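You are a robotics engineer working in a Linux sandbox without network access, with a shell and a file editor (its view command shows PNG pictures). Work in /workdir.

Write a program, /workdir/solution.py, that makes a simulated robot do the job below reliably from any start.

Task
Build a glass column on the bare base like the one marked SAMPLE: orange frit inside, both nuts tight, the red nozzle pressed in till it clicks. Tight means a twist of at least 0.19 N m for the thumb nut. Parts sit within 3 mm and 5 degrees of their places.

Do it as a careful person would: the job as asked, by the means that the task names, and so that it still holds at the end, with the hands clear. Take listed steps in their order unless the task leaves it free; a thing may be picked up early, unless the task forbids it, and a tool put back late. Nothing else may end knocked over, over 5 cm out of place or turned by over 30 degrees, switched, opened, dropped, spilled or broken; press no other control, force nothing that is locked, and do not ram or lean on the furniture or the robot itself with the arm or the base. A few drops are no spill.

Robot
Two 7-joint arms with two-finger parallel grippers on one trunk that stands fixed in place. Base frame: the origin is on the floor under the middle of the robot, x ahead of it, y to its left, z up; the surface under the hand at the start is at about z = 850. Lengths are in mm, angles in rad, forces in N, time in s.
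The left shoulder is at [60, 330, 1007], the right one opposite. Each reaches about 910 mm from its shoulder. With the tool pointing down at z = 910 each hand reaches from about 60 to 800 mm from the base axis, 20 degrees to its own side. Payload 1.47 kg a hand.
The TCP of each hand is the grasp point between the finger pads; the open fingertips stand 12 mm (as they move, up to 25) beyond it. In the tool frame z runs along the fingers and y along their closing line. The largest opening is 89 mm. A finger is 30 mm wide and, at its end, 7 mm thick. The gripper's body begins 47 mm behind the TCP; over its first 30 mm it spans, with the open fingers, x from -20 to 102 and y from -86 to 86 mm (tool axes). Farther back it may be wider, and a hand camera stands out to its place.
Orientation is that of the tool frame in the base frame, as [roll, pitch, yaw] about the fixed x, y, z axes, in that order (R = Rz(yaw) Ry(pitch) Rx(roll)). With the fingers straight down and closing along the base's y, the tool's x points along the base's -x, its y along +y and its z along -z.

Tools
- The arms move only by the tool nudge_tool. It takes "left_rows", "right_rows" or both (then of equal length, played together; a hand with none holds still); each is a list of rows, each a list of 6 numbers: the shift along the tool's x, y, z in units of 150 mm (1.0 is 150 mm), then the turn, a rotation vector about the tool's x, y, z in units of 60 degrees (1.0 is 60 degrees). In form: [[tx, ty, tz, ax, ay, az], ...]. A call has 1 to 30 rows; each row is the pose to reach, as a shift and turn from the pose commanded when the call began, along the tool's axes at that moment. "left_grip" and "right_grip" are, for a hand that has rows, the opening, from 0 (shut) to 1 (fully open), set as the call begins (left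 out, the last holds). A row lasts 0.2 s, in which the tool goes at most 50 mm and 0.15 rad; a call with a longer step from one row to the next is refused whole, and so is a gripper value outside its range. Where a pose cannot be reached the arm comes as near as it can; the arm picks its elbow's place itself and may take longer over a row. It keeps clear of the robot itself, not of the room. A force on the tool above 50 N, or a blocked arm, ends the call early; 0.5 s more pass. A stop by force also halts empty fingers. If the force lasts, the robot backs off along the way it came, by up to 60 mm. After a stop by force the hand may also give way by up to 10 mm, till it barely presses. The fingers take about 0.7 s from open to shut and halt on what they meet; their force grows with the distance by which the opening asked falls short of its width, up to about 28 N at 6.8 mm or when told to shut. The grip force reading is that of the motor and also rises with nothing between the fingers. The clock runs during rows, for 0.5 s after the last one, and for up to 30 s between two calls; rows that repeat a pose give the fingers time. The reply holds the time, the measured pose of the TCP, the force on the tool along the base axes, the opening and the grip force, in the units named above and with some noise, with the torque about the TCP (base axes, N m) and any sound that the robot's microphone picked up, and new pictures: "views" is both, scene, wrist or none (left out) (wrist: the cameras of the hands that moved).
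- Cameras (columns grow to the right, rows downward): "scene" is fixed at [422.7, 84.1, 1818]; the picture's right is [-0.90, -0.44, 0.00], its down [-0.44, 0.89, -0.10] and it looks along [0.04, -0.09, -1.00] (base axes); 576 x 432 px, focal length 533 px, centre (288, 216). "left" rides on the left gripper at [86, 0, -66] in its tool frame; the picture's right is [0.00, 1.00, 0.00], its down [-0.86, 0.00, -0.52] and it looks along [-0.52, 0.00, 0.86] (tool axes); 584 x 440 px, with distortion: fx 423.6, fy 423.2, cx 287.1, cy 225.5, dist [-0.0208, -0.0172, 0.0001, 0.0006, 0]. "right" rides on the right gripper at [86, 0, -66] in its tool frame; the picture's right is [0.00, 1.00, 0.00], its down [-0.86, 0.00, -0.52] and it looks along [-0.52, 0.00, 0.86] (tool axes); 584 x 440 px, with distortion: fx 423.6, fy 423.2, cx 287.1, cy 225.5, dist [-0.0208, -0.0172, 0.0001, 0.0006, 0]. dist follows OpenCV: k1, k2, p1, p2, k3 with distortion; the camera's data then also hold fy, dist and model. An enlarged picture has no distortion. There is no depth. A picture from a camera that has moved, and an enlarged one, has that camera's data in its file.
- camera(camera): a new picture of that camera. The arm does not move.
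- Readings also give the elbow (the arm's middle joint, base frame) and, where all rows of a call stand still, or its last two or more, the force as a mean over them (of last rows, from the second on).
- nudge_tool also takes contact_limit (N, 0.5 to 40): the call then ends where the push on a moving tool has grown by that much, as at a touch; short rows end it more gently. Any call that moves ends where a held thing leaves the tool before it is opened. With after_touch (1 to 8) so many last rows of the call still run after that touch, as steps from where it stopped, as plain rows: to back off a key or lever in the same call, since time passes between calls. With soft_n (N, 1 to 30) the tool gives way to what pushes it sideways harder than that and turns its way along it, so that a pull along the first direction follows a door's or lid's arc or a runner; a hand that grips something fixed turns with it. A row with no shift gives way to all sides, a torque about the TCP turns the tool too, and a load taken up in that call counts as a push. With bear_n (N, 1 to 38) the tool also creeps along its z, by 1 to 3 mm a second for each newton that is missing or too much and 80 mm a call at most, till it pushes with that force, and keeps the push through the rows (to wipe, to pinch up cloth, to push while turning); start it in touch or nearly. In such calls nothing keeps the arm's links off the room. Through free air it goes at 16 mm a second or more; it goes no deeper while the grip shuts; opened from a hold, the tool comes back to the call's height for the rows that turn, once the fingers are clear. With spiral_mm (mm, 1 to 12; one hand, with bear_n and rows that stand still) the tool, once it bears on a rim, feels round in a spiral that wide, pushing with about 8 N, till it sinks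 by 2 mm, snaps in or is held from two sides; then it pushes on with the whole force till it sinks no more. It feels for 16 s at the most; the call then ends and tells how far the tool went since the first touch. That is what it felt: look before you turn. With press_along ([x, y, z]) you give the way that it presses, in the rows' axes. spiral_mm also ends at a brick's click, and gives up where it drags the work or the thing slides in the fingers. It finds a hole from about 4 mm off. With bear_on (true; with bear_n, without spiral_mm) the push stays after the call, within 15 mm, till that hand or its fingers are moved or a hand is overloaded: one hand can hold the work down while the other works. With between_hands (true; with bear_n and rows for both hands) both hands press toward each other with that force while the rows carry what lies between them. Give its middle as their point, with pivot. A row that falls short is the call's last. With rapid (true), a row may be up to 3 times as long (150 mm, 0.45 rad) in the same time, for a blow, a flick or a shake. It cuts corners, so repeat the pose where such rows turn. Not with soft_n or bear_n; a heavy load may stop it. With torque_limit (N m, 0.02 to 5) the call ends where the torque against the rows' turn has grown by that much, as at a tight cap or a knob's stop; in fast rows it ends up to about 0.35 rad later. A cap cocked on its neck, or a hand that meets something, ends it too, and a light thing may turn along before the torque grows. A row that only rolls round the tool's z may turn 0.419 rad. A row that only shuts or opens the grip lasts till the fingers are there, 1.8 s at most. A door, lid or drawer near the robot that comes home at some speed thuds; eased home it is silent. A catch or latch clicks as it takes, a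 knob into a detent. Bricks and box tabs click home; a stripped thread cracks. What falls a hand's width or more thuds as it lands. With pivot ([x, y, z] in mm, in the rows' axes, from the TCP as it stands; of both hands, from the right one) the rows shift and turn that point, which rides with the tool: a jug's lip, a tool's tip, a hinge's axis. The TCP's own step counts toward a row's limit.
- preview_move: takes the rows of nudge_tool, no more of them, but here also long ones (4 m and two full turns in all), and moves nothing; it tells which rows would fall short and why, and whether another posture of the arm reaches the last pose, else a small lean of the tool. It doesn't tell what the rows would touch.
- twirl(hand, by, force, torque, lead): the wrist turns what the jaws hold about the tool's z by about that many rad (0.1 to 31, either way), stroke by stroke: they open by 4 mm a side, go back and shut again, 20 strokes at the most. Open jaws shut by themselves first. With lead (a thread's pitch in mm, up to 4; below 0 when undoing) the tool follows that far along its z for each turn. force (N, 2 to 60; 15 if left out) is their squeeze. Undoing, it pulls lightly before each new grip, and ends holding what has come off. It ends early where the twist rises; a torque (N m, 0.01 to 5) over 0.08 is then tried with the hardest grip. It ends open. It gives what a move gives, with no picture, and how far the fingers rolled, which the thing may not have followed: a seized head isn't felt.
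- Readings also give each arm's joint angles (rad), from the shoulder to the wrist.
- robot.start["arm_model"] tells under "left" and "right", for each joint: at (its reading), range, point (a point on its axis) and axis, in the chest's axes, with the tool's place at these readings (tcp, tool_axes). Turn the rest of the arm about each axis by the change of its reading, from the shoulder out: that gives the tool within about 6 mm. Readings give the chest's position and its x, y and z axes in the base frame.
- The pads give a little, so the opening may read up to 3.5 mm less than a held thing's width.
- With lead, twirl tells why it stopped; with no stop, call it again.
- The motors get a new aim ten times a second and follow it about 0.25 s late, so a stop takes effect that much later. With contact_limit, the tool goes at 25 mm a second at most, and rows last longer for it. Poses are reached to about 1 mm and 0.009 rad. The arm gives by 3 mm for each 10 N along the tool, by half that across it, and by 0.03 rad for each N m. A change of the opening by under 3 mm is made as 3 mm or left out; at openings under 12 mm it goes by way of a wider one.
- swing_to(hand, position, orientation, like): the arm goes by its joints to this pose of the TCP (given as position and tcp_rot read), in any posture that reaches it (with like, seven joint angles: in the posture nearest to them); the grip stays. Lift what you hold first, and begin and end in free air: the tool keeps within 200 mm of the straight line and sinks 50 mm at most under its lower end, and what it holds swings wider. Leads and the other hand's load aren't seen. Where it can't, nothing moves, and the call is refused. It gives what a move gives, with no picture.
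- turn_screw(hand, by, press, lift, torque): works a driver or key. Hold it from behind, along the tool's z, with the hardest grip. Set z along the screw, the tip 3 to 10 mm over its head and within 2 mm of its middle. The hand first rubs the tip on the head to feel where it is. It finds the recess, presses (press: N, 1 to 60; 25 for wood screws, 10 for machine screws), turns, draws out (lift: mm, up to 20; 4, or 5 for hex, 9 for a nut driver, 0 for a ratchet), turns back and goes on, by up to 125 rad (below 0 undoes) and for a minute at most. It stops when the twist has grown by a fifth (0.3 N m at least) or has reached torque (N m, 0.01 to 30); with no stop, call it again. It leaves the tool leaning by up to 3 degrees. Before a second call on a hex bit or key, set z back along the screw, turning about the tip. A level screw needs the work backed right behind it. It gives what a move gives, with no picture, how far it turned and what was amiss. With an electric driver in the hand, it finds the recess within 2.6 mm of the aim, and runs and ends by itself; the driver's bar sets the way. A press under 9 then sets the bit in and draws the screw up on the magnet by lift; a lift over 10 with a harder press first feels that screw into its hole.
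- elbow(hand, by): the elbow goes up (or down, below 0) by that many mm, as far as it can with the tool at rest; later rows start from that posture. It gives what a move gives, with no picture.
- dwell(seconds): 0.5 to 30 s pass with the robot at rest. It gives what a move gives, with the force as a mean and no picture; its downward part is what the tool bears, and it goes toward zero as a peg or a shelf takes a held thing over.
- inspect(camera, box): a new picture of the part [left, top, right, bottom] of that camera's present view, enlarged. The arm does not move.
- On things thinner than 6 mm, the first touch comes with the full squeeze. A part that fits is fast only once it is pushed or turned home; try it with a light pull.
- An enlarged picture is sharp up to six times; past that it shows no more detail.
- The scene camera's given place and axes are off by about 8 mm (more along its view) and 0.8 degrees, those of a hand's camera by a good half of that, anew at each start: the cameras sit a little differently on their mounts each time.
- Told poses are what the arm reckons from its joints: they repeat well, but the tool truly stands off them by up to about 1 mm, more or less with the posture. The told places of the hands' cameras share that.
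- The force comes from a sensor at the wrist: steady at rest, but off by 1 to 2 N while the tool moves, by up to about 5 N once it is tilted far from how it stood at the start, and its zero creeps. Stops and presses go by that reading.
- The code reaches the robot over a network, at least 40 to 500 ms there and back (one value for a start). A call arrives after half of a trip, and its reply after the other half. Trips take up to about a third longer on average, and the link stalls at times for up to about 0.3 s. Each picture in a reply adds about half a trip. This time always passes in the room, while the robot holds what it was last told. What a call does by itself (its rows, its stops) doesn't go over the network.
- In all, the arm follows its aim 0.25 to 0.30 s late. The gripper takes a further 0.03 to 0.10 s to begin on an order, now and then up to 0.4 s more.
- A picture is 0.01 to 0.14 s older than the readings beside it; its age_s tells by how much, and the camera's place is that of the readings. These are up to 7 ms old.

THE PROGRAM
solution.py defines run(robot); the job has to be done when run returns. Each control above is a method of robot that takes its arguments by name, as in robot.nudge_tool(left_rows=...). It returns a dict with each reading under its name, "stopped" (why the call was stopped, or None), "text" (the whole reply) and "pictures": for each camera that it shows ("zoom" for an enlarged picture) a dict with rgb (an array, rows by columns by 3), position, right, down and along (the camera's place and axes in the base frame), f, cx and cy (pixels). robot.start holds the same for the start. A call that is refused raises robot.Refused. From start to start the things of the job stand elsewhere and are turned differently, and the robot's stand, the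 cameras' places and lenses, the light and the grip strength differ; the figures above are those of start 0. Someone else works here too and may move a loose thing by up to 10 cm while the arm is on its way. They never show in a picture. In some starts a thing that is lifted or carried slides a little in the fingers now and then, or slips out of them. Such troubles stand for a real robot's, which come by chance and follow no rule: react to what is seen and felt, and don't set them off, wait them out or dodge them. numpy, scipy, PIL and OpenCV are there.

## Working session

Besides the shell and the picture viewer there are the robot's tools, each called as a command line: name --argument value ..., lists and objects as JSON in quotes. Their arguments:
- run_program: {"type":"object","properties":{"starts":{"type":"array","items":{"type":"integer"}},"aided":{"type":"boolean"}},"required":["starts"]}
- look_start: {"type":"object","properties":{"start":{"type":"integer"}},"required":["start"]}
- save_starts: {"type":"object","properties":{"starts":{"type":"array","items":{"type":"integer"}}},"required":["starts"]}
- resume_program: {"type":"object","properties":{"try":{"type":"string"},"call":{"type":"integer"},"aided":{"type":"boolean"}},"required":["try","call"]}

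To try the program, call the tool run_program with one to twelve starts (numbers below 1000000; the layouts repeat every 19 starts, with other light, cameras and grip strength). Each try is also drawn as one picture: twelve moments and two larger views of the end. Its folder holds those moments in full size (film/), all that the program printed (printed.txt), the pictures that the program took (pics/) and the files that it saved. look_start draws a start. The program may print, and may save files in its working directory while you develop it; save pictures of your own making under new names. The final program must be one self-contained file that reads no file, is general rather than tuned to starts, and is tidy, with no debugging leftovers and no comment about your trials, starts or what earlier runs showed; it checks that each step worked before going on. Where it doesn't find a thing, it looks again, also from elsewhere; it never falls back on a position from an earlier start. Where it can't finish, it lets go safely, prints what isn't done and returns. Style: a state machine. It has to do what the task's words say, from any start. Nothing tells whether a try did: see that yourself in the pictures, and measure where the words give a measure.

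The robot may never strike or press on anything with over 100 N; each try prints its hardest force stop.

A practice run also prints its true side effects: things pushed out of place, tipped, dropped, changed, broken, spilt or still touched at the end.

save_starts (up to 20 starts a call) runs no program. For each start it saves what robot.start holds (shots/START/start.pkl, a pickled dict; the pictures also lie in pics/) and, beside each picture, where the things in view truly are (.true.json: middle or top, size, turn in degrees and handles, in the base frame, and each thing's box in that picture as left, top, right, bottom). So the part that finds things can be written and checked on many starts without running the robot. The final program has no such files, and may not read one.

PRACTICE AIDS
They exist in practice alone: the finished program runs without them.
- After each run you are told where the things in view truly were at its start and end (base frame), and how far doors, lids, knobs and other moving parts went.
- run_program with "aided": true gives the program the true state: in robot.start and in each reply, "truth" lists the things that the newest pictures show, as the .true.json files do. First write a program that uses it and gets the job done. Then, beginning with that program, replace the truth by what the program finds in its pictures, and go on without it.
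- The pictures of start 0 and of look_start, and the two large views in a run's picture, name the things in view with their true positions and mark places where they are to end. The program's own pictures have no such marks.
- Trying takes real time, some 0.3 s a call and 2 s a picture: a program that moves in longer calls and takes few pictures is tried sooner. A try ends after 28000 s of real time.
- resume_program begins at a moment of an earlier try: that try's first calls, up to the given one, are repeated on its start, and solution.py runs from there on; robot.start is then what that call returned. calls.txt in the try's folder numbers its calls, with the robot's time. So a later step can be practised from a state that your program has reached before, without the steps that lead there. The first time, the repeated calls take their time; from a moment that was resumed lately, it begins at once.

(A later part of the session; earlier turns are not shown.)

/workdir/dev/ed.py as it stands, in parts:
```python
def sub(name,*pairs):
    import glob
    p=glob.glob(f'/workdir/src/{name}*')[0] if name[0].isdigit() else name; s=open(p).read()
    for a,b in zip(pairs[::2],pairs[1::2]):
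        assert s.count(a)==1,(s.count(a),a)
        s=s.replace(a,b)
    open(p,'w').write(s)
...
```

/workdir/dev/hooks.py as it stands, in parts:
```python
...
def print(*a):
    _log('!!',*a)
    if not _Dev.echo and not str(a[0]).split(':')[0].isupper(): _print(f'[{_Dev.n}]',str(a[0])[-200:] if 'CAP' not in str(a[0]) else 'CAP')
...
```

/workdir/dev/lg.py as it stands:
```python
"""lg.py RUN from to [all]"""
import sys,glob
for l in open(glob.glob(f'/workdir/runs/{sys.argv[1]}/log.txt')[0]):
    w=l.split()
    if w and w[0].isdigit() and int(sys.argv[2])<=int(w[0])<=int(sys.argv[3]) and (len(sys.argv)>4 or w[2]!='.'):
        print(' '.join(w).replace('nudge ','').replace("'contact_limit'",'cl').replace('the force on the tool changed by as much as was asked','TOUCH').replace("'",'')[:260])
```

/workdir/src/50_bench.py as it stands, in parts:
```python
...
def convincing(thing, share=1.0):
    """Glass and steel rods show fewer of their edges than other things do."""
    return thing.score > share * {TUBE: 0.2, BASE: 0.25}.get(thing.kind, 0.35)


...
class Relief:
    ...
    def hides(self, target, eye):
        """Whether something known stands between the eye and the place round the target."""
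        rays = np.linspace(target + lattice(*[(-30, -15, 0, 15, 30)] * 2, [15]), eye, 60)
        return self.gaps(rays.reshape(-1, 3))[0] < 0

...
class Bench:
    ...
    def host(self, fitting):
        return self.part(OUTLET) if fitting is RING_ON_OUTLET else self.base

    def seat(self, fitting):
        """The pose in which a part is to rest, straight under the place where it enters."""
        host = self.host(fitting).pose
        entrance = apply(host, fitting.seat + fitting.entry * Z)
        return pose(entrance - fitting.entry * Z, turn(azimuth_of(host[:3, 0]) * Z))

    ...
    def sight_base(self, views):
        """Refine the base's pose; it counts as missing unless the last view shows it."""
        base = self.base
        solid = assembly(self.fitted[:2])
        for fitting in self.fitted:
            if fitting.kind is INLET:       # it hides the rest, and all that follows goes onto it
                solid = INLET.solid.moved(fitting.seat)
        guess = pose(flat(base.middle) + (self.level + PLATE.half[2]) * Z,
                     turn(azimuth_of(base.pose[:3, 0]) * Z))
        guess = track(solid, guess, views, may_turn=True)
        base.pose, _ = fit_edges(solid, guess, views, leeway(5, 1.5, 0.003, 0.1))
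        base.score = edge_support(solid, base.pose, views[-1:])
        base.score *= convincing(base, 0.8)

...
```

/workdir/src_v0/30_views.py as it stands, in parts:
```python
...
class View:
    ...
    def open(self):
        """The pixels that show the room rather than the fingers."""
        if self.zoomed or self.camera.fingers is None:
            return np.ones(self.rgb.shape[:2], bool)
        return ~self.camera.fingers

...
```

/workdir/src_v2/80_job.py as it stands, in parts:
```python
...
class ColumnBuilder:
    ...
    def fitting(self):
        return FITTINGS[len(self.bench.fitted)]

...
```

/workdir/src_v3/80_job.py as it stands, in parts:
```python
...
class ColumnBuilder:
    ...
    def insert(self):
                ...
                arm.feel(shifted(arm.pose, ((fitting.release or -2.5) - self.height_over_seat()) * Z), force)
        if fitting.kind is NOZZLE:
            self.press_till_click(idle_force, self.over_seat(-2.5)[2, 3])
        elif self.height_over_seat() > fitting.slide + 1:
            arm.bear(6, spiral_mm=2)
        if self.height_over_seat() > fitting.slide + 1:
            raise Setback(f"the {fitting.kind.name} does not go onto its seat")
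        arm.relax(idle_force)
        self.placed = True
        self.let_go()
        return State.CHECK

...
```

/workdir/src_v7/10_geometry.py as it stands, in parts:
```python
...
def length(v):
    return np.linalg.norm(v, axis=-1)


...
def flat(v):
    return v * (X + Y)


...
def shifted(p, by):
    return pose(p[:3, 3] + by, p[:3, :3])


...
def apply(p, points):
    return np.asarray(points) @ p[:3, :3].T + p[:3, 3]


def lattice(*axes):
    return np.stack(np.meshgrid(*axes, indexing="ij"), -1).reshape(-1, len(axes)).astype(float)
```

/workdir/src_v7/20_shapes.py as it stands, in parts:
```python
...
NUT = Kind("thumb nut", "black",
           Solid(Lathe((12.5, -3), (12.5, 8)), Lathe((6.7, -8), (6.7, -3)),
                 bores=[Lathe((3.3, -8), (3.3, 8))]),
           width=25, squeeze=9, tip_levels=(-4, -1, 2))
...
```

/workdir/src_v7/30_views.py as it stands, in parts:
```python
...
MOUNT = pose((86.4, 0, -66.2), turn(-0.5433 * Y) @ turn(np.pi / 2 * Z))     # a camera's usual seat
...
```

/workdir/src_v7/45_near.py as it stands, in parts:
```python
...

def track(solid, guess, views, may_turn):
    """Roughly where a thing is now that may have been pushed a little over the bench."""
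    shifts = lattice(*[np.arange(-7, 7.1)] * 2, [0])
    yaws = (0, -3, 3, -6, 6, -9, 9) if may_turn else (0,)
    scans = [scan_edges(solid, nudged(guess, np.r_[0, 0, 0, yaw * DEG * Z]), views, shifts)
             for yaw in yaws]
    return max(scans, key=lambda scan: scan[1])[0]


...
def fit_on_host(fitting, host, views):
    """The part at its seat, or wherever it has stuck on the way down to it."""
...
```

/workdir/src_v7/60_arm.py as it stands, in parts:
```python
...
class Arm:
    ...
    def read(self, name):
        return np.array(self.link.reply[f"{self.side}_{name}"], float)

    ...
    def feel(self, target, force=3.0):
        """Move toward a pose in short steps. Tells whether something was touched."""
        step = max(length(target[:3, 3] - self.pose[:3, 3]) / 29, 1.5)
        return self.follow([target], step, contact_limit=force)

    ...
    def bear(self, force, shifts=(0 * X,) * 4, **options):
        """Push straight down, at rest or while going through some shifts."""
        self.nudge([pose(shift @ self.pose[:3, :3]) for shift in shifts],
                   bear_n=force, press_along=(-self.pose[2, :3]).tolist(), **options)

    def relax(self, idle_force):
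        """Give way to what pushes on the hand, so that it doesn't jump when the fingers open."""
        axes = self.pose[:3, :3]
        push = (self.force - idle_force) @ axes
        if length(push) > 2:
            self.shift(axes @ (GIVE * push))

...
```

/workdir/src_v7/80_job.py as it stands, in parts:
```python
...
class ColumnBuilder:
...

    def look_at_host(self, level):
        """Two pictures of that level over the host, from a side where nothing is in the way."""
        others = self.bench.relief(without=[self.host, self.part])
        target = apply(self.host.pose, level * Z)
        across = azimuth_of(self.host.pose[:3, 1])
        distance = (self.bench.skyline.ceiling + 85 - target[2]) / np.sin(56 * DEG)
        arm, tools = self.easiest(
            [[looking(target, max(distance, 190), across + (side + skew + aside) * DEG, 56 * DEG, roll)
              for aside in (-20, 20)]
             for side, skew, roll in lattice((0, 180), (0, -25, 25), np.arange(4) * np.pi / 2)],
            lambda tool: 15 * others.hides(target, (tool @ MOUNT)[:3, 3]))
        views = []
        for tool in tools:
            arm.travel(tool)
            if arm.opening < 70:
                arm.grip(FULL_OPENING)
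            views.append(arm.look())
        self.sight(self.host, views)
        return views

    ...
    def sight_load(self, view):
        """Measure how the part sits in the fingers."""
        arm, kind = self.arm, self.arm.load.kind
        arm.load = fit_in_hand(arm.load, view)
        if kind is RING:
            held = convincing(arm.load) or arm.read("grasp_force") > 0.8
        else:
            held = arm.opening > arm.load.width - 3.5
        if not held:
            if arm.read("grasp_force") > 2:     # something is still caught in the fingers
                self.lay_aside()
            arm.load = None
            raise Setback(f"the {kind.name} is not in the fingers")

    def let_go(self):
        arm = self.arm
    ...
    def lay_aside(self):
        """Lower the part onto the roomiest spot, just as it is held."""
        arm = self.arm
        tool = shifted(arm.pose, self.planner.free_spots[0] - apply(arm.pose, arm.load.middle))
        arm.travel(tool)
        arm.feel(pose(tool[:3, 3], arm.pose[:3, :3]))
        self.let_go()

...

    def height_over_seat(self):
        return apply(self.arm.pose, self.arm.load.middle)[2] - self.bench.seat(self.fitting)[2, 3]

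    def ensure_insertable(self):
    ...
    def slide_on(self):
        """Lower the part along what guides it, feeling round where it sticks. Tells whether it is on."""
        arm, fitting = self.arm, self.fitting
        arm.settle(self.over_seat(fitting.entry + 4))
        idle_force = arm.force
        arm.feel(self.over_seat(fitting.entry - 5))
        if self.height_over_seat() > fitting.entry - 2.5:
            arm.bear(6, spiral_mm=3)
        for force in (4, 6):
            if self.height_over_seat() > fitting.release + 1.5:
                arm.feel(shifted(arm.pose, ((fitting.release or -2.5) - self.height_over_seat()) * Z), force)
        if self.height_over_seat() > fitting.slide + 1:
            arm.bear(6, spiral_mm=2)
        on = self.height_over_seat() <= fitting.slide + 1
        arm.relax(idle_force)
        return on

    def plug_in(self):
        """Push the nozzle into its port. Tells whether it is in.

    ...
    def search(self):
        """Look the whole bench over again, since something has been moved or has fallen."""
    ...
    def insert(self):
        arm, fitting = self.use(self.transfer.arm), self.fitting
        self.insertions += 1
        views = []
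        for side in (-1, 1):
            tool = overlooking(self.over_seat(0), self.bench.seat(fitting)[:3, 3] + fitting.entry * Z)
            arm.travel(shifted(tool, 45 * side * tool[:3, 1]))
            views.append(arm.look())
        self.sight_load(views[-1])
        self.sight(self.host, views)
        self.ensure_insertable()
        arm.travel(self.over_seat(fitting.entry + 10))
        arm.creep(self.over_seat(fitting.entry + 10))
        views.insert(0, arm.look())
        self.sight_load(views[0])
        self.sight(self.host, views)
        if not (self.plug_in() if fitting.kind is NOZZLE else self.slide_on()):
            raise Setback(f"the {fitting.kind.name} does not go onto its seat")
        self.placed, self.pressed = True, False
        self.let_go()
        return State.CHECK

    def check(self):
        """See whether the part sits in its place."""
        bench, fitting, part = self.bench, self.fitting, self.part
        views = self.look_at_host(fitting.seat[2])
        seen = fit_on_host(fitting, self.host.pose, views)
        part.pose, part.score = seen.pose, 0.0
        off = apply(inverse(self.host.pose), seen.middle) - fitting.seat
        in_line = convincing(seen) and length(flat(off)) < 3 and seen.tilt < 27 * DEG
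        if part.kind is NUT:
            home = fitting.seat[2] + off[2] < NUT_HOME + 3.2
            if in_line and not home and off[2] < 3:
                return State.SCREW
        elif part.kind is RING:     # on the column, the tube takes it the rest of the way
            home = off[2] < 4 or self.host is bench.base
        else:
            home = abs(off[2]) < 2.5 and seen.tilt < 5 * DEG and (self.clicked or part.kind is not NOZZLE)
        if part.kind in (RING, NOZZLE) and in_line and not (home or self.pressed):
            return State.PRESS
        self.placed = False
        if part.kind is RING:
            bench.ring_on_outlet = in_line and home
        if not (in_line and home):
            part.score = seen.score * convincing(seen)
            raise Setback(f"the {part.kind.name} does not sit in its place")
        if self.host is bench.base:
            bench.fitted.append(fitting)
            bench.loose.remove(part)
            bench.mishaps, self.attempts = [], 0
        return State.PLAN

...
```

```bash
cd /workdir; python3 dev/lg.py 040_start98 240 603 | cut -c1-150 | head -120; python3 dev/lg.py 040_start98 283 302 a | cut -c1-200
```

```text
244 442 hand inlet block [-0.6 -0. 25.1] moved [ 0. -0. 0.] pitch 0.0 s 0.76
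244 442 base 2 base [ 495.3 -110.5 856.5] tilt 0.0 s 0.47 yaw 35.5
248 449 hand inlet block [-0.6 -0. 25.1] moved [-0. 0. -0.] pitch -0.0 s 0.77
248 449 base 3 base [ 495.1 -110.5 856.5] tilt 0.0 s 0.46 yaw 35.3
258 470 CHECK 4
265 479 base 2 base [ 495. -110.4 856.4] tilt 0.0 s 0.45 yaw 35.6
265 479 check inlet block [ 494.3 -110.4 975.7] tilt 0.0 s 0.67 off [-0.6 0.5 -0.7]
265 479 PLAN 5
265 479 plan right thumb nut direct pitch 0 [-0. 0. 20.9]
265 479 PICK 5
268 485 part thumb nut [346.3 72.9 857.9] tilt 0.0 s 0.75 raw 0.75
272 493 part thumb nut [346.3 73.2 857.9] tilt 0.0 s 0.79 raw 0.79
280 505 hand thumb nut [-0.6 -0.1 20.4] moved [-0. -0.1 -0.1] pitch 0.2 s 0.54
280 505 PLAN 5
280 505 plan right thumb nut direct pitch -0 [-0.6 -0.1 20.4]
280 505 INSERT 5
287 517 hand thumb nut [-0.6 -0.1 20.4] moved [-0. -0. -0.] pitch 0.1 s 0.54
287 517 base 2 base [ 494.6 -110.8 856. ] tilt 0.0 s 0.51 yaw 35.5
291 522 hand thumb nut [-0.6 -0.2 20.4] moved [-0. -0. -0.] pitch 0.1 s 0.50
291 522 base 3 base [ 494.5 -110.8 855.9] tilt 0.0 s 0.52 yaw 35.6
302 550 CHECK 5
308 558 base 2 base [ 495.3 -117.5 856.2] tilt 0.0 s 0.36 yaw 31.7
308 558 check thumb nut [ 468.6 -135.6 1000.9] tilt 0.0 s 0.15 off [ 0.9 -1.3 -1. ]
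308 558 !! CHECK: the thumb nut does not sit in its place
308 558 RECOVER 5
308 558 PLAN 5
308 558 plan left thumb nut direct pitch -20 [10.8 0. 22.2]
308 558 PICK 5
316 574 part thumb nut [551.7 217.9 857.9] tilt 0.0 s 0.75 raw 0.75
320 586 part thumb nut [550.3 217.2 857.9] tilt 0.0 s 0.76 raw 0.76
325 596 hand thumb nut [10.9 -0.1 22. ] moved [ 0. -0.1 -0. ] pitch 0.6 s 0.61
325 596 PLAN 5
325 596 plan left thumb nut direct pitch -21 [10.9 -0.1 22. ]
325 596 INSERT 5
334 615 hand thumb nut [10.9 -0.1 22. ] moved [ 0. -0. 0.] pitch 0.3 s 0.60
334 615 base 2 base [ 490.6 -120.3 855.6] tilt 0.0 s 0.47 yaw 31.8
338 620 hand thumb nut [10.9 -0.1 22.1] moved [0. 0. 0.1] pitch -0.7 s 0.58
338 620 base 3 base [ 490.7 -120.3 855.5] tilt 0.0 s 0.49 yaw 31.5
348 664 !! INSERT: the thumb nut does not go onto its seat
348 664 RECOVER 5
350 666 hand thumb nut [10.8 -0.1 21.8] moved [-0.1 -0. -0.3] pitch -0.0 s 0.57
350 666 PLAN 5
350 666 plan left thumb nut direct pitch -20 [10.8 -0.1 21.8]
350 666 INSERT 5
361 688 hand thumb nut [10.8 -0.1 21.8] moved [ 0. 0. -0.] pitch 0.2 s 0.57
361 688 base 2 base [ 490.6 -120.5 855.7] tilt 0.0 s 0.51 yaw 31.9
365 693 hand thumb nut [10.8 -0. 21.8] moved [-0. 0.1 -0. ] pitch 0.3 s 0.56
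365 693 base 3 base [ 490.6 -120.6 855.6] tilt 0.0 s 0.50 yaw 32.0
375 737 !! INSERT: the thumb nut does not go onto its seat
375 737 RECOVER 5
377 740 hand thumb nut [10.7 0. 21.5] moved [-0.1 0.1 -0.2] pitch 0.9 s 0.60
377 740 PLAN 5
377 740 plan left thumb nut relay [ 325. -195. 857.9] 1 pitch -22 [10.7 0. 21.5]
377 740 SET_DOWN 5
381 746 hand thumb nut [10.7 -0.1 21.5] moved [ 0. -0.1 -0. ] pitch 0.9 s 0.57
388 764 PLAN 5
388 764 plan left thumb nut direct pitch 0 [-0. 0. 20.9]
388 764 PICK 5
392 769 part thumb nut [ 324. -195.5 857.9] tilt 0.0 s 0.78 raw 0.78
395 777 part thumb nut [ 324.3 -196.2 857.9] tilt 0.0 s 0.77 raw 0.77
400 786 hand thumb nut [-0. 0. 21.3] moved [0. 0. 0.] pitch 0.9 s 0.67
400 786 PLAN 5
400 786 plan left thumb nut direct pitch -1 [-0. 0. 21.3]
400 786 INSERT 5
407 797 hand thumb nut [ 0. 0. 21.2] moved [ 0. 0. -0.1] pitch 1.2 s 0.69
407 797 base 2 base [ 490.6 -120.4 855.9] tilt 0.0 s 0.50 yaw 31.7
411 803 hand thumb nut [ 0. 0. 21.4] moved [0. 0. 0.2] pitch -0.1 s 0.66
411 803 base 3 base [ 490.5 -120.1 855.5] tilt 0.0 s 0.51 yaw 31.7
421 846 !! INSERT: the thumb nut does not go onto its seat
421 846 RECOVER 5
423 848 hand thumb nut [ 0. 0. 21.1] moved [-0. 0. -0.3] pitch 0.9 s 0.59
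423 848 PLAN 5
423 848 plan left thumb nut direct pitch -3 [ 0. 0. 21.1]
423 848 INSERT 5
430 860 hand thumb nut [ 0. -0.1 21. ] moved [ 0. -0.2 -0.1] pitch 1.2 s 0.61
430 860 base 2 base [ 490.7 -120.3 855.9] tilt 0.0 s 0.45 yaw 31.6
434 865 hand thumb nut [ 0. -0.2 21.2] moved [ 0. -0.1 0.1] pitch -0.2 s 0.55
434 865 base 3 base [ 490.8 -120.3 855.8] tilt 0.0 s 0.45 yaw 31.7
444 908 !! INSERT: the thumb nut does not go onto its seat
444 908 RECOVER 5
446 910 hand thumb nut [ 0. -0.3 21. ] moved [-0. -0.1 -0.2] pitch 0.7 s 0.57
446 910 PLAN 5
446 910 plan left thumb nut relay [ 325. -210. 857.9] 1 pitch -5 [ 0. -0.3 21. ]
446 910 SET_DOWN 5
450 917 hand thumb nut [ 0. -0.2 20.8] moved [-0. 0.1 -0.2] pitch 1.2 s 0.65
457 932 PLAN 5
457 932 plan left thumb nut direct pitch 0 [-0. 0. 20.9]
457 932 PICK 5
460 935 part thumb nut [ 324.8 -209.4 857.9] tilt 0.0 s 0.79 raw 0.79
463 943 part thumb nut [ 324.8 -209.4 857.9] tilt 0.0 s 0.00 raw 0.06
463 943 !! PICK: the thumb nut is not where it was
463 943 RECOVER 5
464 946 PLAN 5
464 946 SEARCH 5
503 1005 base 6 base [ 490.6 -120.8 856.4] tilt 0.0 s 0.56 yaw 31.7
503 1005 stock level 849.9 edge 265 | base [ 490.6 -120.8 856.4] tilt 0.0 s 0.56 | base [ 500.2 -370.2 855.8] tilt 0.0 s 0.60 | parts board [487.3 84.
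503 1005 PLAN 5
503 1005 plan right thumb nut direct pitch 0 [-0. 0. 20.9]
503 1005 PICK 5
506 1018 part thumb nut [ 399.4 -272.9 857.9] tilt 0.0 s 0.74 raw 0.74
510 1026 part thumb nut [ 399.5 -272.7 857.9] tilt 0.0 s 0.73 raw 0.73
516 1036 hand thumb nut [ 0.1 -0. 20.5] moved [-0. -0. -0.3] pitch 0.4 s 0.66
516 1036 PLAN 5
516 1036 plan right thumb nut direct pitch -0 [ 0.1 -0. 20.5]
516 1036 INSERT 5
523 1047 hand thumb nut [ 0.1 -0.1 20.5] moved [ 0. -0.1 -0. ] pitch 0.5 s 0.60
523 1047 base 2 base [ 490.6 -120.6 856.1] tilt 0.0 s 0.56 yaw 31.6
527 1053 hand thumb nut [ 0.2 0. 20.6] moved [0. 0.1 0.1] pitch -0.1 s 0.58
527 1053 base 3 base [ 490.5 -120.7 856. ] tilt 0.0 s 0.54 yaw 31.6
528 1054 !! INSERT: the right hand was stopped in row 1 (right hand): TOUCH; the commanded pose now lies on the rows line, as far along as the tool go
528 1054 RECOVER 5
530 1056 hand thumb nut [ 0.2 0.1 20.5] moved [-0. 0. -0.1] pitch -0.0 s 0.53
530 1056 PLAN 5
530 1056 plan right thumb nut direct pitch -1 [ 0.2 0.1 20.5]
530 1056 INSERT 5
536 1067 hand thumb nut [ 0.1 0.1 20.5] moved [-0. 0.1 -0. ] pitch -0.2 s 0.65
536 1067 base 2 base [ 490.8 -121.1 856.5] tilt 0.0 s 0.50 yaw 32.2
540 1074 hand thumb nut [ 0.1 0.2 20.5] moved [0. 0. 0.] pitch -0.2 s 0.64
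540 1074 base 3 base [ 490.9 -121.3 856.1] tilt 0.0 s 0.53 yaw 32.0
541 1075 !! INSERT: the right hand was stopped in row 1 (right hand): TOUCH; the commanded pose now lies on the rows line, as far along as the tool go
283 511 . swing r 0 p [442.1, -93.2, 1052.4] F [-0.7, -0.2, 0.0] Mz 0.01 w 23.6 27.0
284 512 . r 1 {views: wrist} p [442.1, -93.2, 1052.4] F [-0.7, -0.3, 0.0] Mz 0.01 w 23.6 27.6
285 515 . r 9 p [494.7, -166.2, 1053.2] F [-0.6, -0.5, 0.2] Mz 0.0 w 23.6 26.8
286 516 . swing r 0 p [494.3, -165.8, 1053.1] F [-0.5, -0.8, -0.1] Mz 0.01 w 23.6 27.1
287 517 . r 1 {views: wrist} p [494.4, -165.9, 1053.2] F [-0.5, -0.8, -0.1] Mz 0.0 w 23.6 27.5
287 517 hand thumb nut [-0.6 -0.1 20.4] moved [-0. -0. -0.] pitch 0.1 s 0.54
287 517 base 2 base [ 494.6 -110.8 856. ] tilt 0.0 s 0.51 yaw 35.5
288 520 . r 9 p [468.6, -130.0, 1052.5] F [-0.6, -0.5, -0.2] Mz 0.0 w 23.6 27.1
289 521 . swing r 0 p [468.8, -130.2, 1052.3] F [-0.6, -0.6, -0.2] Mz 0.01 w 23.6 27.3
290 522 . r 1 {cl: 5} p [467.9, -128.8, 1043.0] F [-0.7, -0.5, 0.1] Mz 0.0 w 23.6 27.2
291 522 . r 1 {views: wrist} p [467.6, -129.0, 1043.1] F [-0.8, -0.5, 0.2] Mz 0.0 w 23.6 27.0
291 522 hand thumb nut [-0.6 -0.2 20.4] moved [-0. -0. -0.] pitch 0.1 s 0.50
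291 522 base 3 base [ 494.5 -110.8 855.9] tilt 0.0 s 0.52 yaw 35.6
292 524 . r 1 {cl: 5} p [468.5, -130.3, 1035.9] F [-1.1, -0.6, 0.1] Mz 0.01 w 23.6 27.2
293 525 . r 1 {cl: 5} p [468.5, -130.3, 1036.0] F [-0.9, -0.5, -0.1] Mz 0.02 w 23.6 27.2
294 526 . r 1 {cl: 5} p [468.4, -129.1, 1037.0] F [-0.8, -0.8, 0.4] Mz 0.01 w 23.6 27.2
295 526 . r 1 {cl: 5} p [468.1, -129.2, 1035.9] F [-0.7, -0.4, 0.1] Mz 0.01 w 23.6 26.9
296 528 . r 6 {cl: 3.0} p [468.5, -130.0, 1032.3] F [-0.9, -0.8, 0.1] Mz 0.0 w 23.6 26.3 row 5 (right hand): TOUCH
297 543 . r 4 {bear_n: 6, spiral_mm: 3} p [459.9, -134.8, 1023.8] F [6.9, -4.7, 7.5] Mz 0.0 w 23.2 26.1 { since the first touch: [-7.9, -4.3, 0.9]}
298 544 . r 3 {cl: 4} p [460.6, -136.2, 1023.7] F [0.7, -2.4, 0.6] Mz 0.03 w 23.2 26.6 row 3 (right hand): TOUCH
299 546 . r 3 {cl: 6} p [460.8, -136.6, 1023.5] F [0.3, -2.2, 0.0] Mz 0.02 w 23.2 26.3 row 3 (right hand): TOUCH
300 547 . r 2 p [460.5, -136.1, 1023.6] F [0.4, -3.4, 0.6] Mz 0.02 w 23.2 26.4
301 548 . r 1 {right_grip: 0.44} p [460.1, -135.2, 1023.6] F [-0.6, -0.5, 0.3] Mz 0.0 w 39.1 0.0
302 550 . r 4 {cl: 5} p [460.0, -135.3, 1058.3] F [-1.2, -0.7, -0.5] Mz -0.01 w 39.1 0.2
302 550 CHECK 5
```

```bash
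cd /workdir; cat dev/slips.py; python3 dev/slips.py 2>&1 | tail -40 | cut -c1-170; python3 - <<'E'
import glob,re
n=0
for f in sorted(glob.glob('/workdir/runs/0[34]*/log.txt')):
    L=open(f).read().split('\n'); kind=''
    for i,l in enumerate(L):
        if ' plan ' in l: kind=' '.join(l.split()[4:6])
        if 'spiral_mm' in l and f.split('/')[-2][:3] in('036','037','038','040') and 'nozzle' not in kind:
            F=re.search(r' F (\[.*?\])',L[i-1]); 
            print(f.split('/')[-2],l.split()[0],kind,re.search(r"spiral_mm': \d",l).group(0)[-1],F and F.group(1),l[l.find('since'):][:60])
E
```

```text
import pickle,glob,sys,numpy as np
for f in sorted(glob.glob(f'/workdir/runs/{sys.argv[1]}/rec.pkl')):
    r,_=pickle.load(open(f,'rb')); g=None
    for n,a,k,d in r:
        h=k.get('hand') or ('left' if 'left_rows' in k else 'right')
        if h+'_grip' in k: g=d
        if 'left the tool' in (d.get('stopped') or '') or 'thud' in str(d.get('heard')) and h+'_grip' not in k:
            print(f.split('/')[-2],n,a[:5],'w',g[h+'_grip_width'],'dt',round(d['clock']-g['clock'],1),'d',np.subtract(d[h+'_position'],g[h+'_position']).round(),d.get('heard'),bool(d['stopped']))
Traceback (most recent call last):
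  File "/workdir/dev/slips.py", line 2, in <module>
    for f in sorted(glob.glob(f'/workdir/runs/{sys.argv[1]}/rec.pkl')):
                                               ~~~~~~~~^^^
IndexError: list index out of range
038_start74 87 seal ring 3 [-0.2, -0.2, -0.3] since the first touch': [-0.2, -0.5, -7.0]}
038_start74 145 outlet block 3 [0.3, 0.3, -1.4] since the first touch': [0.4, -0.6, -61.3]}
038_start74 263 inlet block 2 [0.4, 0.4, -0.2] since the first touch': [-1.0, -0.3, -12.4]}
038_start74 301 thumb nut 3 [0.3, -0.1, 0.4] since the first touch': [1.2, -1.1, -10.0]}
038_start74 356 thumb nut 3 [0.3, 0.0, 0.0] since the first touch': [8.1, 7.6, 1.1]}
038_start76 126 outlet block 3 [-0.7, -0.5, -0.2] since the first touch': [-1.4, -0.7, -78.4]}
038_start76 249 inlet block 3 [-0.1, -1.1, -0.7] since the first touch': [0.5, -0.1, -12.8]}
038_start76 296 thumb nut 3 [2.8, 0.4, 2.8] since the first touch': [-0.9, 3.0, -5.8]}
038_start76 351 thumb nut 3 [1.7, 0.1, 0.8] since the first touch': [0.9, 0.3, -9.4]}
038_start78 122 outlet block 2 [0.0, 0.1, -0.4] since the first touch': [-0.6, -0.1, -80.1]}
038_start78 297 inlet block 2 [0.5, -0.1, -0.4] since the first touch': [-1.2, 0.8, -12.3]}
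038_start78 369 thumb nut 3 [1.1, -1.9, 1.7] since the first touch': [-1.0, 1.1, -10.3]}
038_start78 433 thumb nut 3 [0.1, 0.3, 0.0] since the first touch': [1.2, -1.8, -10.1]}
038_start81 122 outlet block 3 [0.0, 0.4, 0.5] since the first touch': [-1.6, 0.5, -20.8]}
038_start81 125 outlet block 2 [-0.1, 0.1, 0.4] since the first touch': [-0.7, -0.3, -80.1]}
038_start81 394 thumb nut 3 [-0.2, 0.2, 0.4] since the first touch': [0.5, 0.3, -9.4]}
038_start84 174 outlet block 2 [0.8, -0.6, 1.0] since the first touch': [1.1, -1.7, -80.0]}
038_start84 311 inlet block 3 [0.1, 0.1, 0.5] since the first touch': [-0.1, -1.6, -32.6]}
038_start86 179 outlet block 2 [0.3, -0.2, -0.2] since the first touch': [-0.1, -0.4, -80.3]}
038_start86 308 inlet block 3 [-0.3, 0.2, 0.5] since the first touch': [-1.1, -0.7, -20.5]}
038_start86 311 inlet block 2 [-0.5, -0.4, 0.6] since the first touch': [-0.4, -0.1, -12.0]}
038_start86 353 thumb nut 3 [0.2, -0.4, 0.3] since the first touch': [-1.1, -1.1, -10.1]}
038_start88 120 outlet block 2 [-0.3, 0.3, 0.2] since the first touch': [-0.4, -0.6, -79.7]}
038_start88 240 inlet block 2 [-0.3, -0.1, 0.5] since the first touch': [-0.2, -1.7, -11.9]}
038_start88 393 thumb nut 3 [0.0, 0.0, 0.9] since the first touch': [1.8, -8.6, 0.0]}
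038_start89 160 outlet block 2 [0.5, 0.0, 0.2] since the first touch': [0.1, -1.2, -80.6]}
038_start89 414 thumb nut 3 [1.0, 0.2, 0.1] since the first touch': [0.7, -2.1, -10.1]}
038_start91 149 outlet block 2 [-0.3, 0.0, 0.0] since the first touch': [-0.7, -0.7, -79.5]}
038_start91 265 inlet block 3 [-0.6, -0.2, -0.5] since the first touch': [-0.7, -0.1, -12.4]}
038_start91 358 thumb nut 3 [-0.4, -0.2, 0.9] since the first touch': [0.4, -1.7, -10.0]}
038_start92 89 seal ring 3 [0.2, -0.3, 0.2] since the first touch': [0.2, 0.6, -14.5]}
038_start92 266 inlet block 2 [-0.1, -0.2, 0.8] since the first touch': [0.0, -1.0, -12.0]}
038_start92 306 inlet block 2 [-0.1, -0.9, 0.1] since the first touch': [0.2, -1.1, -12.8]}
038_start92 344 thumb nut 3 [0.1, -0.5, 1.0] since the first touch': [0.6, 1.2, -10.1]}
038_start92 393 thumb nut 3 [3.1, -1.3, -1.2] since the first touch': [-0.3, -6.2, -0.4]}
038_start94 119 outlet block 3 [-1.0, -0.4, -0.8] since the first touch': [-1.0, 0.0, -60.8]}
040_start100 121 outlet block 2 [0.7, -0.3, -0.1] since the first touch': [-1.3, 0.0, -80.1]}
040_start100 239 inlet block 2 [-1.4, 0.0, 1.8] since the first touch': [-0.5, -1.3, -11.5]}
040_start100 287 thumb nut 3 [0.4, -0.4, 0.5] since the first touch': [1.4, 0.1, -10.2]}
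040_start101 100 seal ring 2 [-0.1, 0.5, 0.9] since the first touch': [-0.2, 2.8, -13.6]}
040_start101 151 outlet block 3 [0.0, -0.3, -0.3] since the first touch': [-0.7, 0.3, -59.5]}
040_start101 274 inlet block 3 [-0.5, 0.0, -0.3] since the first touch': [0.0, -1.0, -19.9]}
040_start101 277 inlet block 2 [-0.2, 0.3, -0.5] since the first touch': [-0.6, -0.4, -12.2]}
040_start101 328 thumb nut 3 [0.2, -0.3, 1.8] since the first touch': [-1.4, 0.1, -9.3]}
040_start102 126 outlet block 2 [-1.0, -0.7, 0.6] since the first touch': [-0.4, -1.5, -80.4]}
040_start102 257 inlet block 2 [-1.2, -1.3, 1.6] since the first touch': [0.0, -1.5, -12.3]}
040_start102 300 thumb nut 3 [-0.1, -0.6, 1.2] since the first touch': [0.4, -1.1, -9.3]}
040_start102 360 thumb nut 3 [-1.5, -0.3, 0.6] since the first touch': [0.9, 1.2, -10.3]}
040_start103 188 outlet block 2 [0.0, 0.1, 0.4] since the first touch': [-0.3, 0.5, -79.9]}
040_start103 321 inlet block 3 [-0.1, -0.5, 0.7] since the first touch': [0.6, -1.3, -12.7]}
040_start103 376 thumb nut 3 [-0.1, -0.4, 0.4] since the first touch': [1.6, -1.8, -10.1]}
040_start103 474 thumb nut 3 [-1.9, 1.7, 2.2] since the first touch': [0.1, 1.2, -10.2]}
040_start104 137 outlet block 2 [-0.2, -0.4, -0.9] since the first touch': [0.4, -0.1, -79.5]}
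040_start104 266 inlet block 2 [-0.8, -0.3, -1.1] since the first touch': [0.0, -0.4, -12.1]}
040_start104 412 thumb nut 3 [-0.9, 0.1, 0.0] since the first touch': [-0.3, -2.3, -10.0]}
040_start105 142 outlet block 2 [-0.2, 0.0, 1.3] since the first touch': [-0.9, 0.5, -79.9]}
040_start105 264 inlet block 2 [-0.4, 0.2, 0.3] since the first touch': [-0.9, -0.8, -12.8]}
040_start105 388 thumb nut 3 [-0.5, 0.1, 0.6] since the first touch': [-0.1, -1.7, -10.1]}
040_start105 446 thumb nut 3 [-1.1, -0.9, 1.5] since the first touch': [1.2, 1.0, -10.2]}
040_start107 231 inlet block 3 [0.1, -0.5, 0.2] since the first touch': [-0.1, -2.4, -32.9]}
040_start95 90 seal ring 3 [-0.1, -0.1, 0.2] since the first touch': [-0.8, 1.8, -7.3]}
040_start95 128 outlet block 3 [-0.3, -0.3, -0.6] since the first touch': [-0.3, -0.8, -60.6]}
040_start95 250 inlet block 3 [0.2, 0.1, 0.8] since the first touch': [-1.6, 0.0, -21.3]}
040_start95 372 thumb nut 3 [0.1, 0.4, 0.8] since the first touch': [-1.8, -0.1, -10.2]}
040_start96 129 outlet block 3 [-0.2, -0.2, -0.3] since the first touch': [-0.6, -0.8, -60.8]}
040_start96 288 inlet block 2 [0.4, -0.2, 0.2] since the first touch': [-0.7, -0.4, -11.2]}
040_start96 328 thumb nut 3 [0.1, 0.2, 0.3] since the first touch': [0.5, 1.7, -10.2]}
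040_start97 251 inlet block 3 [-0.6, 0.2, -0.7] since the first touch': [-0.2, -0.1, -19.5]}
040_start97 254 inlet block 2 [0.8, 0.9, -0.2] since the first touch': [0.2, 1.0, -12.2]}
040_start97 324 thumb nut 3 [0.5, -1.1, 1.5] since the first touch': [-2.1, -0.2, -10.3]}
040_start97 388 thumb nut 3 [0.4, 0.4, 0.2] since the first touch': [0.4, -1.5, -10.3]}
040_start98 85 seal ring 3 [0.0, -0.3, 0.6] since the first touch': [-0.3, 1.0, -16.1]}
040_start98 251 inlet block 3 [-0.2, -0.5, 0.7] since the first touch': [-2.0, -1.3, -20.1]}
040_start98 254 inlet block 2 [-1.0, -0.5, 0.5] since the first touch': [0.8, 0.1, -12.2]}
040_start98 297 thumb nut 3 [-0.9, -0.8, 0.1] since the first touch': [-7.9, -4.3, 0.9]}
040_start98 344 thumb nut 3 [-0.2, 0.2, -0.1] since the first touch': [-0.7, 2.9, -0.1]}
040_start98 347 thumb nut 2 [0.3, -0.1, -0.2] since the first touch': [-0.8, 0.3, -0.2]}
040_start98 371 thumb nut 3 [-0.3, 0.1, -0.2] since the first touch': [-4.0, -0.4, -0.1]}
040_start98 374 thumb nut 2 [0.9, -0.9, 1.6] since the first touch': [2.3, -0.7, -0.1]}
040_start98 417 thumb nut 3 [0.0, 0.8, 0.4] since the first touch': [-3.6, -1.1, -0.1]}
040_start98 420 thumb nut 2 [0.0, 0.2, 0.0] since the first touch': [2.2, -0.7, -0.1]}
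040_start98 440 thumb nut 3 [0.0, 0.1, -0.1] since the first touch': [-3.5, -0.8, 0.0]}
040_start98 443 thumb nut 2 [0.6, 0.4, 2.7] since the first touch': [0.9, 1.2, 0.0]}
040_start98 585 thumb nut 3 [0.1, 0.5, 0.2] since the first touch': [-3.7, -0.7, -0.1]}
040_start98 588 thumb nut 2 [-0.2, 0.3, 0.3] since the first touch': [0.1, 1.4, -0.1]}
040_start99 132 outlet block 2 [0.1, -0.3, -0.4] since the first touch': [-0.7, -0.3, -79.6]}
040_start99 311 inlet block 3 [-0.1, -0.5, -0.4] since the first touch': [-0.7, 1.3, -12.4]}
```

```bash
cd /workdir; python3 dev/slips.py '0[34]*' 2>&1 | tail -40 | cut -c1-150; grep -n "def scan_edges" -A22 src/3*.py
```

```text
032_start1 75 nudge w 25.3 dt 22.0 d [-216. -308.  177.] thud, thud False
032_start13 367 nudge w 79.9 dt 2.6 d [  0.   0. 101.] thud False
032_start14 555 swing w 80.0 dt 2.8 d [  81. -355.   82.] thud False
032_start14 648 nudge w 14.4 dt 8.7 d [-73.  89. 163.] thud True
032_start16 195 nudge w 31.9 dt 5.1 d [-0.  0. 91.] None True
032_start16 287 nudge w 31.9 dt 19.4 d [ 30. -15.  61.] None True
032_start16 316 nudge w 31.9 dt 5.4 d [  0.   0. 100.] None True
032_start4 665 nudge w 14.3 dt 4.8 d [-0. -1. 91.] None True
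032_start6 80 nudge w 26.0 dt 40.8 d [ -35. -197.   26.] None True
032_start6 313 nudge w 80.4 dt 1.9 d [-0. -0. 58.] thud, thud, thud, thud False
032_start6 381 nudge w 80.0 dt 2.3 d [ 1.  0. 74.] thud False
032_start7 236 nudge w 31.9 dt 5.7 d [  0.  -0. 104.] None True
032_start9 186 nudge w 26.0 dt 46.4 d [-223. -614.   26.] None True
032_start9 230 nudge w 26.8 dt 33.8 d [-6. 11.  6.] None True
033_start58 113 nudge w 31.9 dt 2.1 d [ 1.  0. 36.] None True
033_start60 160 nudge w 23.6 dt 2.1 d [ 0.  0. 36.] None True
033_start61 82 nudge w 25.6 dt 40.1 d [210. -83.  22.] None True
033_start61 240 nudge w 32.0 dt 1.5 d [-1.  0. 24.] None True
033_start66 129 nudge w 25.9 dt 23.3 d [-235. -581.   62.] None True
033_start67 138 nudge w 25.8 dt 37.4 d [ -57. -454.   10.] None True
033_start74 197 nudge w 25.3 dt 11.1 d [-54. -96. 160.] thud False
033_start74 460 nudge w 31.9 dt 26.3 d [  9. 146. 177.] thud False
033_start74 489 swing w 31.9 dt 77.8 d [-128.   33.  265.] thud True
033_start74 490 swing w 31.9 dt 79.7 d [-153. -122.  268.] thud, thud, thud, thud False
033_start74 679 nudge w 32.3 dt 9.0 d [ 95. -49. 180.] thud True
038_start76 82 nudge w 25.7 dt 35.3 d [-137. -250.   29.] None True
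038_start78 225 nudge w 32.0 dt 1.8 d [ 0. -0. 27.] None True
038_start81 225 nudge w 32.5 dt 1.7 d [ 1. -0. 32.] None True
038_start84 108 nudge w 25.7 dt 0.0 d [0. 0. 0.] None True
038_start86 63 nudge w 25.2 dt 0.0 d [0. 0. 0.] None True
038_start88 317 nudge w 23.2 dt 8.0 d [  43. -111.  167.] thud True
038_start88 670 nudge w 13.6 dt 55.0 d [ 24. -25. 160.] thud True
038_start94 79 nudge w 25.6 dt 32.2 d [ 44. -73.  26.] None True
040_start103 108 nudge w 31.9 dt 1.9 d [-0.  0. 32.] None True
040_start103 344 nudge w 23.6 dt 7.8 d [ 62. -66. 175.] thud True
040_start105 296 nudge w 24.8 dt 5.9 d [  0.   0. 101.] None True
040_start105 311 nudge w 24.8 dt 5.8 d [ 0. -0. 80.] None True
040_start107 61 nudge w 25.2 dt 0.0 d [0. 0. 0.] None True
040_start97 74 nudge w 25.6 dt 32.4 d [ 102. -331.   12.] None True
040_start99 158 nudge w 23.6 dt 2.3 d [-0.  0. 36.] None True
src/30_views.py:230:def scan_edges(solid, guess, views, shifts):
src/30_views.py-231-    """The guess after that shift at which most of its edges meet some, and a rough score."""
src/30_views.py-232-    scores = np.zeros(len(shifts))
src/30_views.py-233-    for view in views:
src/30_views.py-234-        points, directions = visible_edges(solid, guess, view)
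src/30_views.py-235-        across = project_edges(view, points, directions, guess)[1]
src/30_views.py-236-        pixels = view.project(apply(guess, points)[:, None] + shifts)
src/30_views.py-237-        clarity = view.contrast(pixels, across)[1] * view.shows(pixels)
src/30_views.py-238-        scores += (clarity / (clarity + 2)).mean(0) / len(views)
src/30_views.py-239-    return shifted(guess, shifts[scores.argmax()]), scores.max()
```

```bash
cd /workdir; python3 - <<'E'
exec(open('/workdir/dev/ed.py').read())
sub('45','''def track(solid, guess, views, may_turn):
    """Roughly where a thing is now that may have been pushed a little over the bench."""
    shifts = lattice(*[np.arange(-7, 7.1)] * 2, [0])
''','''def track(solid, guess, views, may_turn, farthest=7):
    """Roughly where a thing is now that may have been pushed a little over the bench."""
    shifts = lattice(*[np.arange(-farthest, farthest + 0.1)] * 2, [0])
''')
sub('50','track(solid, guess, views, may_turn=True)','track(solid, guess, views, may_turn=True, farthest=12)')
sub('80','''    def look_at_host(self, level):
        """Two pictures of that level over the host, from a side where nothing is in the way."""
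''','''    def look_at_host(self, level, from_elsewhere=False):
        """Two pictures of that level over the host, from a side where nothing is in the way."""
        def drawback(tool):
            eye, last_eye = ((place @ MOUNT)[:3, 3] for place in (tool, self.arm.pose))
            return 15 * others.hides(target, eye) + 8 * (from_elsewhere and length(eye - last_eye) < 110)

''','''            lambda tool: 15 * others.hides(target, (tool @ MOUNT)[:3, 3]))
''','''            drawback)
''','''        if not held:
            if arm.read("grasp_force") > 2:     # something is still caught in the fingers
                self.lay_aside()
            arm.load = None
''','''        if not held:
            if arm.read("grasp_force") > 2:     # something is still caught in the fingers
                self.lay_aside()
            else:                               # it may have fallen into its place
                self.placed = length(flat(self.off_seat())) < 8
            arm.load = None
''','''    def height_over_seat(self):
        return apply(self.arm.pose, self.arm.load.middle)[2] - self.bench.seat(self.fitting)[2, 3]
''','''    def off_seat(self):
        return apply(self.arm.pose, self.arm.load.middle) - self.bench.seat(self.fitting)[:3, 3]

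    def height_over_seat(self):
        return self.off_seat()[2]

    def lower_to(self, height, force):
        self.arm.feel(shifted(self.arm.pose, (height - self.height_over_seat()) * Z), force)
''','''        if self.height_over_seat() > fitting.entry - 2.5:
            arm.bear(6, spiral_mm=3)
        for force in (4, 6):
            if self.height_over_seat() > fitting.release + 1.5:
                arm.feel(shifted(arm.pose, ((fitting.release or -2.5) - self.height_over_seat()) * Z), force)
''','''        if self.height_over_seat() > fitting.entry - 2.5 and fitting.kind is NUT:
            self.lower_to(fitting.entry - 6, 6)
        if self.height_over_seat() > fitting.entry - 2.5:
            arm.bear(6, spiral_mm=3)
        for force in (4, 6):
            if self.height_over_seat() > fitting.release + 1.5:
                self.lower_to(fitting.release or -2.5, force)
''','''        arm.relax(idle_force)
        return on
''','''        arm.relax(idle_force)
        if on and length(flat(self.off_seat())) > 4:    # the host has been dragged along
            self.host.pose = shifted(self.host.pose, 0.7 * flat(self.off_seat()))
        return on
''','''        self.insertions += 1
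''','''        self.insertions += 1
        self.pressed = False
''','''        self.placed, self.pressed = True, False
''','''        self.placed = True
''','''        views = self.look_at_host(fitting.seat[2])
        seen = fit_on_host(fitting, self.host.pose, views)
''','''        for from_elsewhere in (False, True):
            views = self.look_at_host(fitting.seat[2], from_elsewhere)
            seen = fit_on_host(fitting, self.host.pose, views)
            if convincing(seen):
                break
''')
E
grep -n "^FITTINGS" -B16 -A16 src/20_shapes.py; python3 dev/build.py 040_start98 280 cap=900
```

```text
204-           width=25, squeeze=9, tip_levels=(-4, -1, 2))
205-NOZZLE = Kind("nozzle", "red",
206-              Solid(Lathe((7, -7.5), (7, 12.5), (4.2, 15.5)), Lathe((2.55, -15.3), (2.55, -7.5))),
207-              width=14, squeeze=14, tip_levels=(-4, 1, 4))
208-
209-
210-@dataclasses.dataclass(frozen=True, eq=False)
211-class Fitting:
212-    """How a part goes onto its host, in the host's frame."""
213-    kind: Kind
214-    seat: np.ndarray    # where its middle comes to rest
215-    entry: float        # the height over the seat at which it meets what guides it
216-    release: float = 0  # the height over the seat at which it should be let go
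217-    slide: float = 2    # the greatest height over the seat from which it gets home alone
218-
219-
220:FITTINGS = (        # their host is the base
221-    Fitting(OUTLET, 23 * Z, entry=141, release=38, slide=75),
222-    Fitting(RING, 27 * Z, entry=16, slide=8),
223-    Fitting(TUBE, 73.5 * Z, entry=8),
224-    Fitting(FRIT, 47 * Z, entry=77, release=72, slide=74),
225-    Fitting(INLET, 120 * Z, entry=32),
226-    Fitting(NUT, 145.7 * Z - ROD_X * X, entry=10.3, slide=3),
227-    Fitting(NUT, 145.7 * Z + ROD_X * X, entry=10.3, slide=3),
228-    Fitting(NOZZLE, 139.5 * Z, entry=8),
229-)
230-# The rods leave the hand little room, so the ring is best put on the outlet block beforehand.
231-RING_ON_OUTLET = Fitting(RING, 4 * Z, entry=16, slide=8)
232-
233-
234-def assembly(fittings):
235-    """The base with those parts on it."""
236-    solid = BARE_BASE
```

resume_program --try "040_start98" --call 280

```text
start 98: the program ran to its end; ended at 902 s after 104 calls; force stops 0; side effects: none; picture: runs/041_start98/film.png
truly, at the start (base frame, mm): column base middle [495.0, -111.0, 927.0], turned -144.0 degrees; outlet block middle [391.0, -271.0, 866.0], turned -103.0 degrees; seal ring middle [544.0, -10.0, 854.0], turned 58.0 degrees; column tube middle [377.0, 217.0, 892.0], turned 143.0 degrees; frit middle [387.0, -73.0, 858.0], turned -52.0 degrees; inlet block middle [314.0, -43.0, 862.0], turned 29.0 degrees; thumb nut middle [552.0, 218.0, 858.0], turned -156.0 degrees; thumb nut middle [346.0, 73.0, 858.0], turned 45.0 degrees; inlet nozzle middle [503.0, -220.0, 865.0], turned 53.0 degrees; column parts board middle [487.0, 84.0, 858.0], turned -83.0 degrees; tube cap middle [650.0, 300.0, 964.0], turned 175.0 degrees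; beaker middle [660.0, -20.0, 898.0], turned -90.0 degrees; tube cap middle [650.0, 342.0, 964.0], turned 175.0 degrees; beaker middle [680.0, 80.0, 886.0], turned -90.0 degrees; sample tube middle [650.0, 300.0, 910.0], turned 175.0 degrees; tube cap middle [650.0, 384.0, 964.0], turned 175.0 degrees
truly, at the end (base frame, mm): column base middle [495.0, -111.0, 927.0], turned -145.0 degrees; outlet block middle [495.0, -111.0, 880.0], turned -145.0 degrees; seal ring middle [495.0, -110.0, 884.0], turned 30.0 degrees; column tube middle [495.0, -111.0, 930.0], turned 134.0 degrees; frit middle [496.0, -111.0, 904.0], turned -56.0 degrees; inlet block middle [495.0, -111.0, 977.0], turned 35.0 degrees; thumb nut middle [522.0, -92.0, 998.0], turned 32.0 degrees; thumb nut middle [467.0, -131.0, 998.0], turned -20.0 degrees; inlet nozzle middle [503.0, -220.0, 865.0], turned 53.0 degrees; column parts board middle [487.0, 84.0, 858.0], turned -83.0 degrees; beaker middle [660.0, -20.0, 898.0], turned -90.0 degrees; dial middle [680.0, -130.0, 898.0], turned to 0.0 degrees (shut 0.0, open 355.0); kitchen timer middle [680.0, -130.0, 867.0], turned -90.0 degrees; beaker middle [680.0, 80.0, 886.0], turned -90.0 degrees; sponge middle [650.0, -240.0, 866.0]; lab cleaner bottle trigger middle [643.0, -345.0, 1030.0], turned to -0.0 degrees (shut 0.0, open 20.0)
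truly, parts that move: dial turns from 0 (shut) to 355 (open) degrees: 0 at the start, 0 to 0 on the way, 0 at the end; balance switch turns from 0 (shut) to 24 (open) degrees: -0 at the start, -0 to -0 on the way, -0 at the end; tare key slides from 0 (shut) to 3 (open) mm: -0 at the start, -0 to -0 on the way, -0 at the end; heater switch turns from 0 (shut) to 24 (open) degrees: -0 at the start, -0 to -0 on the way, -0 at the end; base cupboard door turns from 0 (shut) to 105 (open) degrees: 0 at the start, 0 to 0 on the way, 0 at the end; heater dial turns from 0 (shut) to 140 (open) degrees: 0 at the start, 0 to 0 on the way, 0 at the end; lab cleaner bottle trigger turns from 0 (shut) to 20 (open) degrees: -0 at the start, -0 to -0 on the way, -0 at the end
[385] CAP
real 501 cpu 9
```

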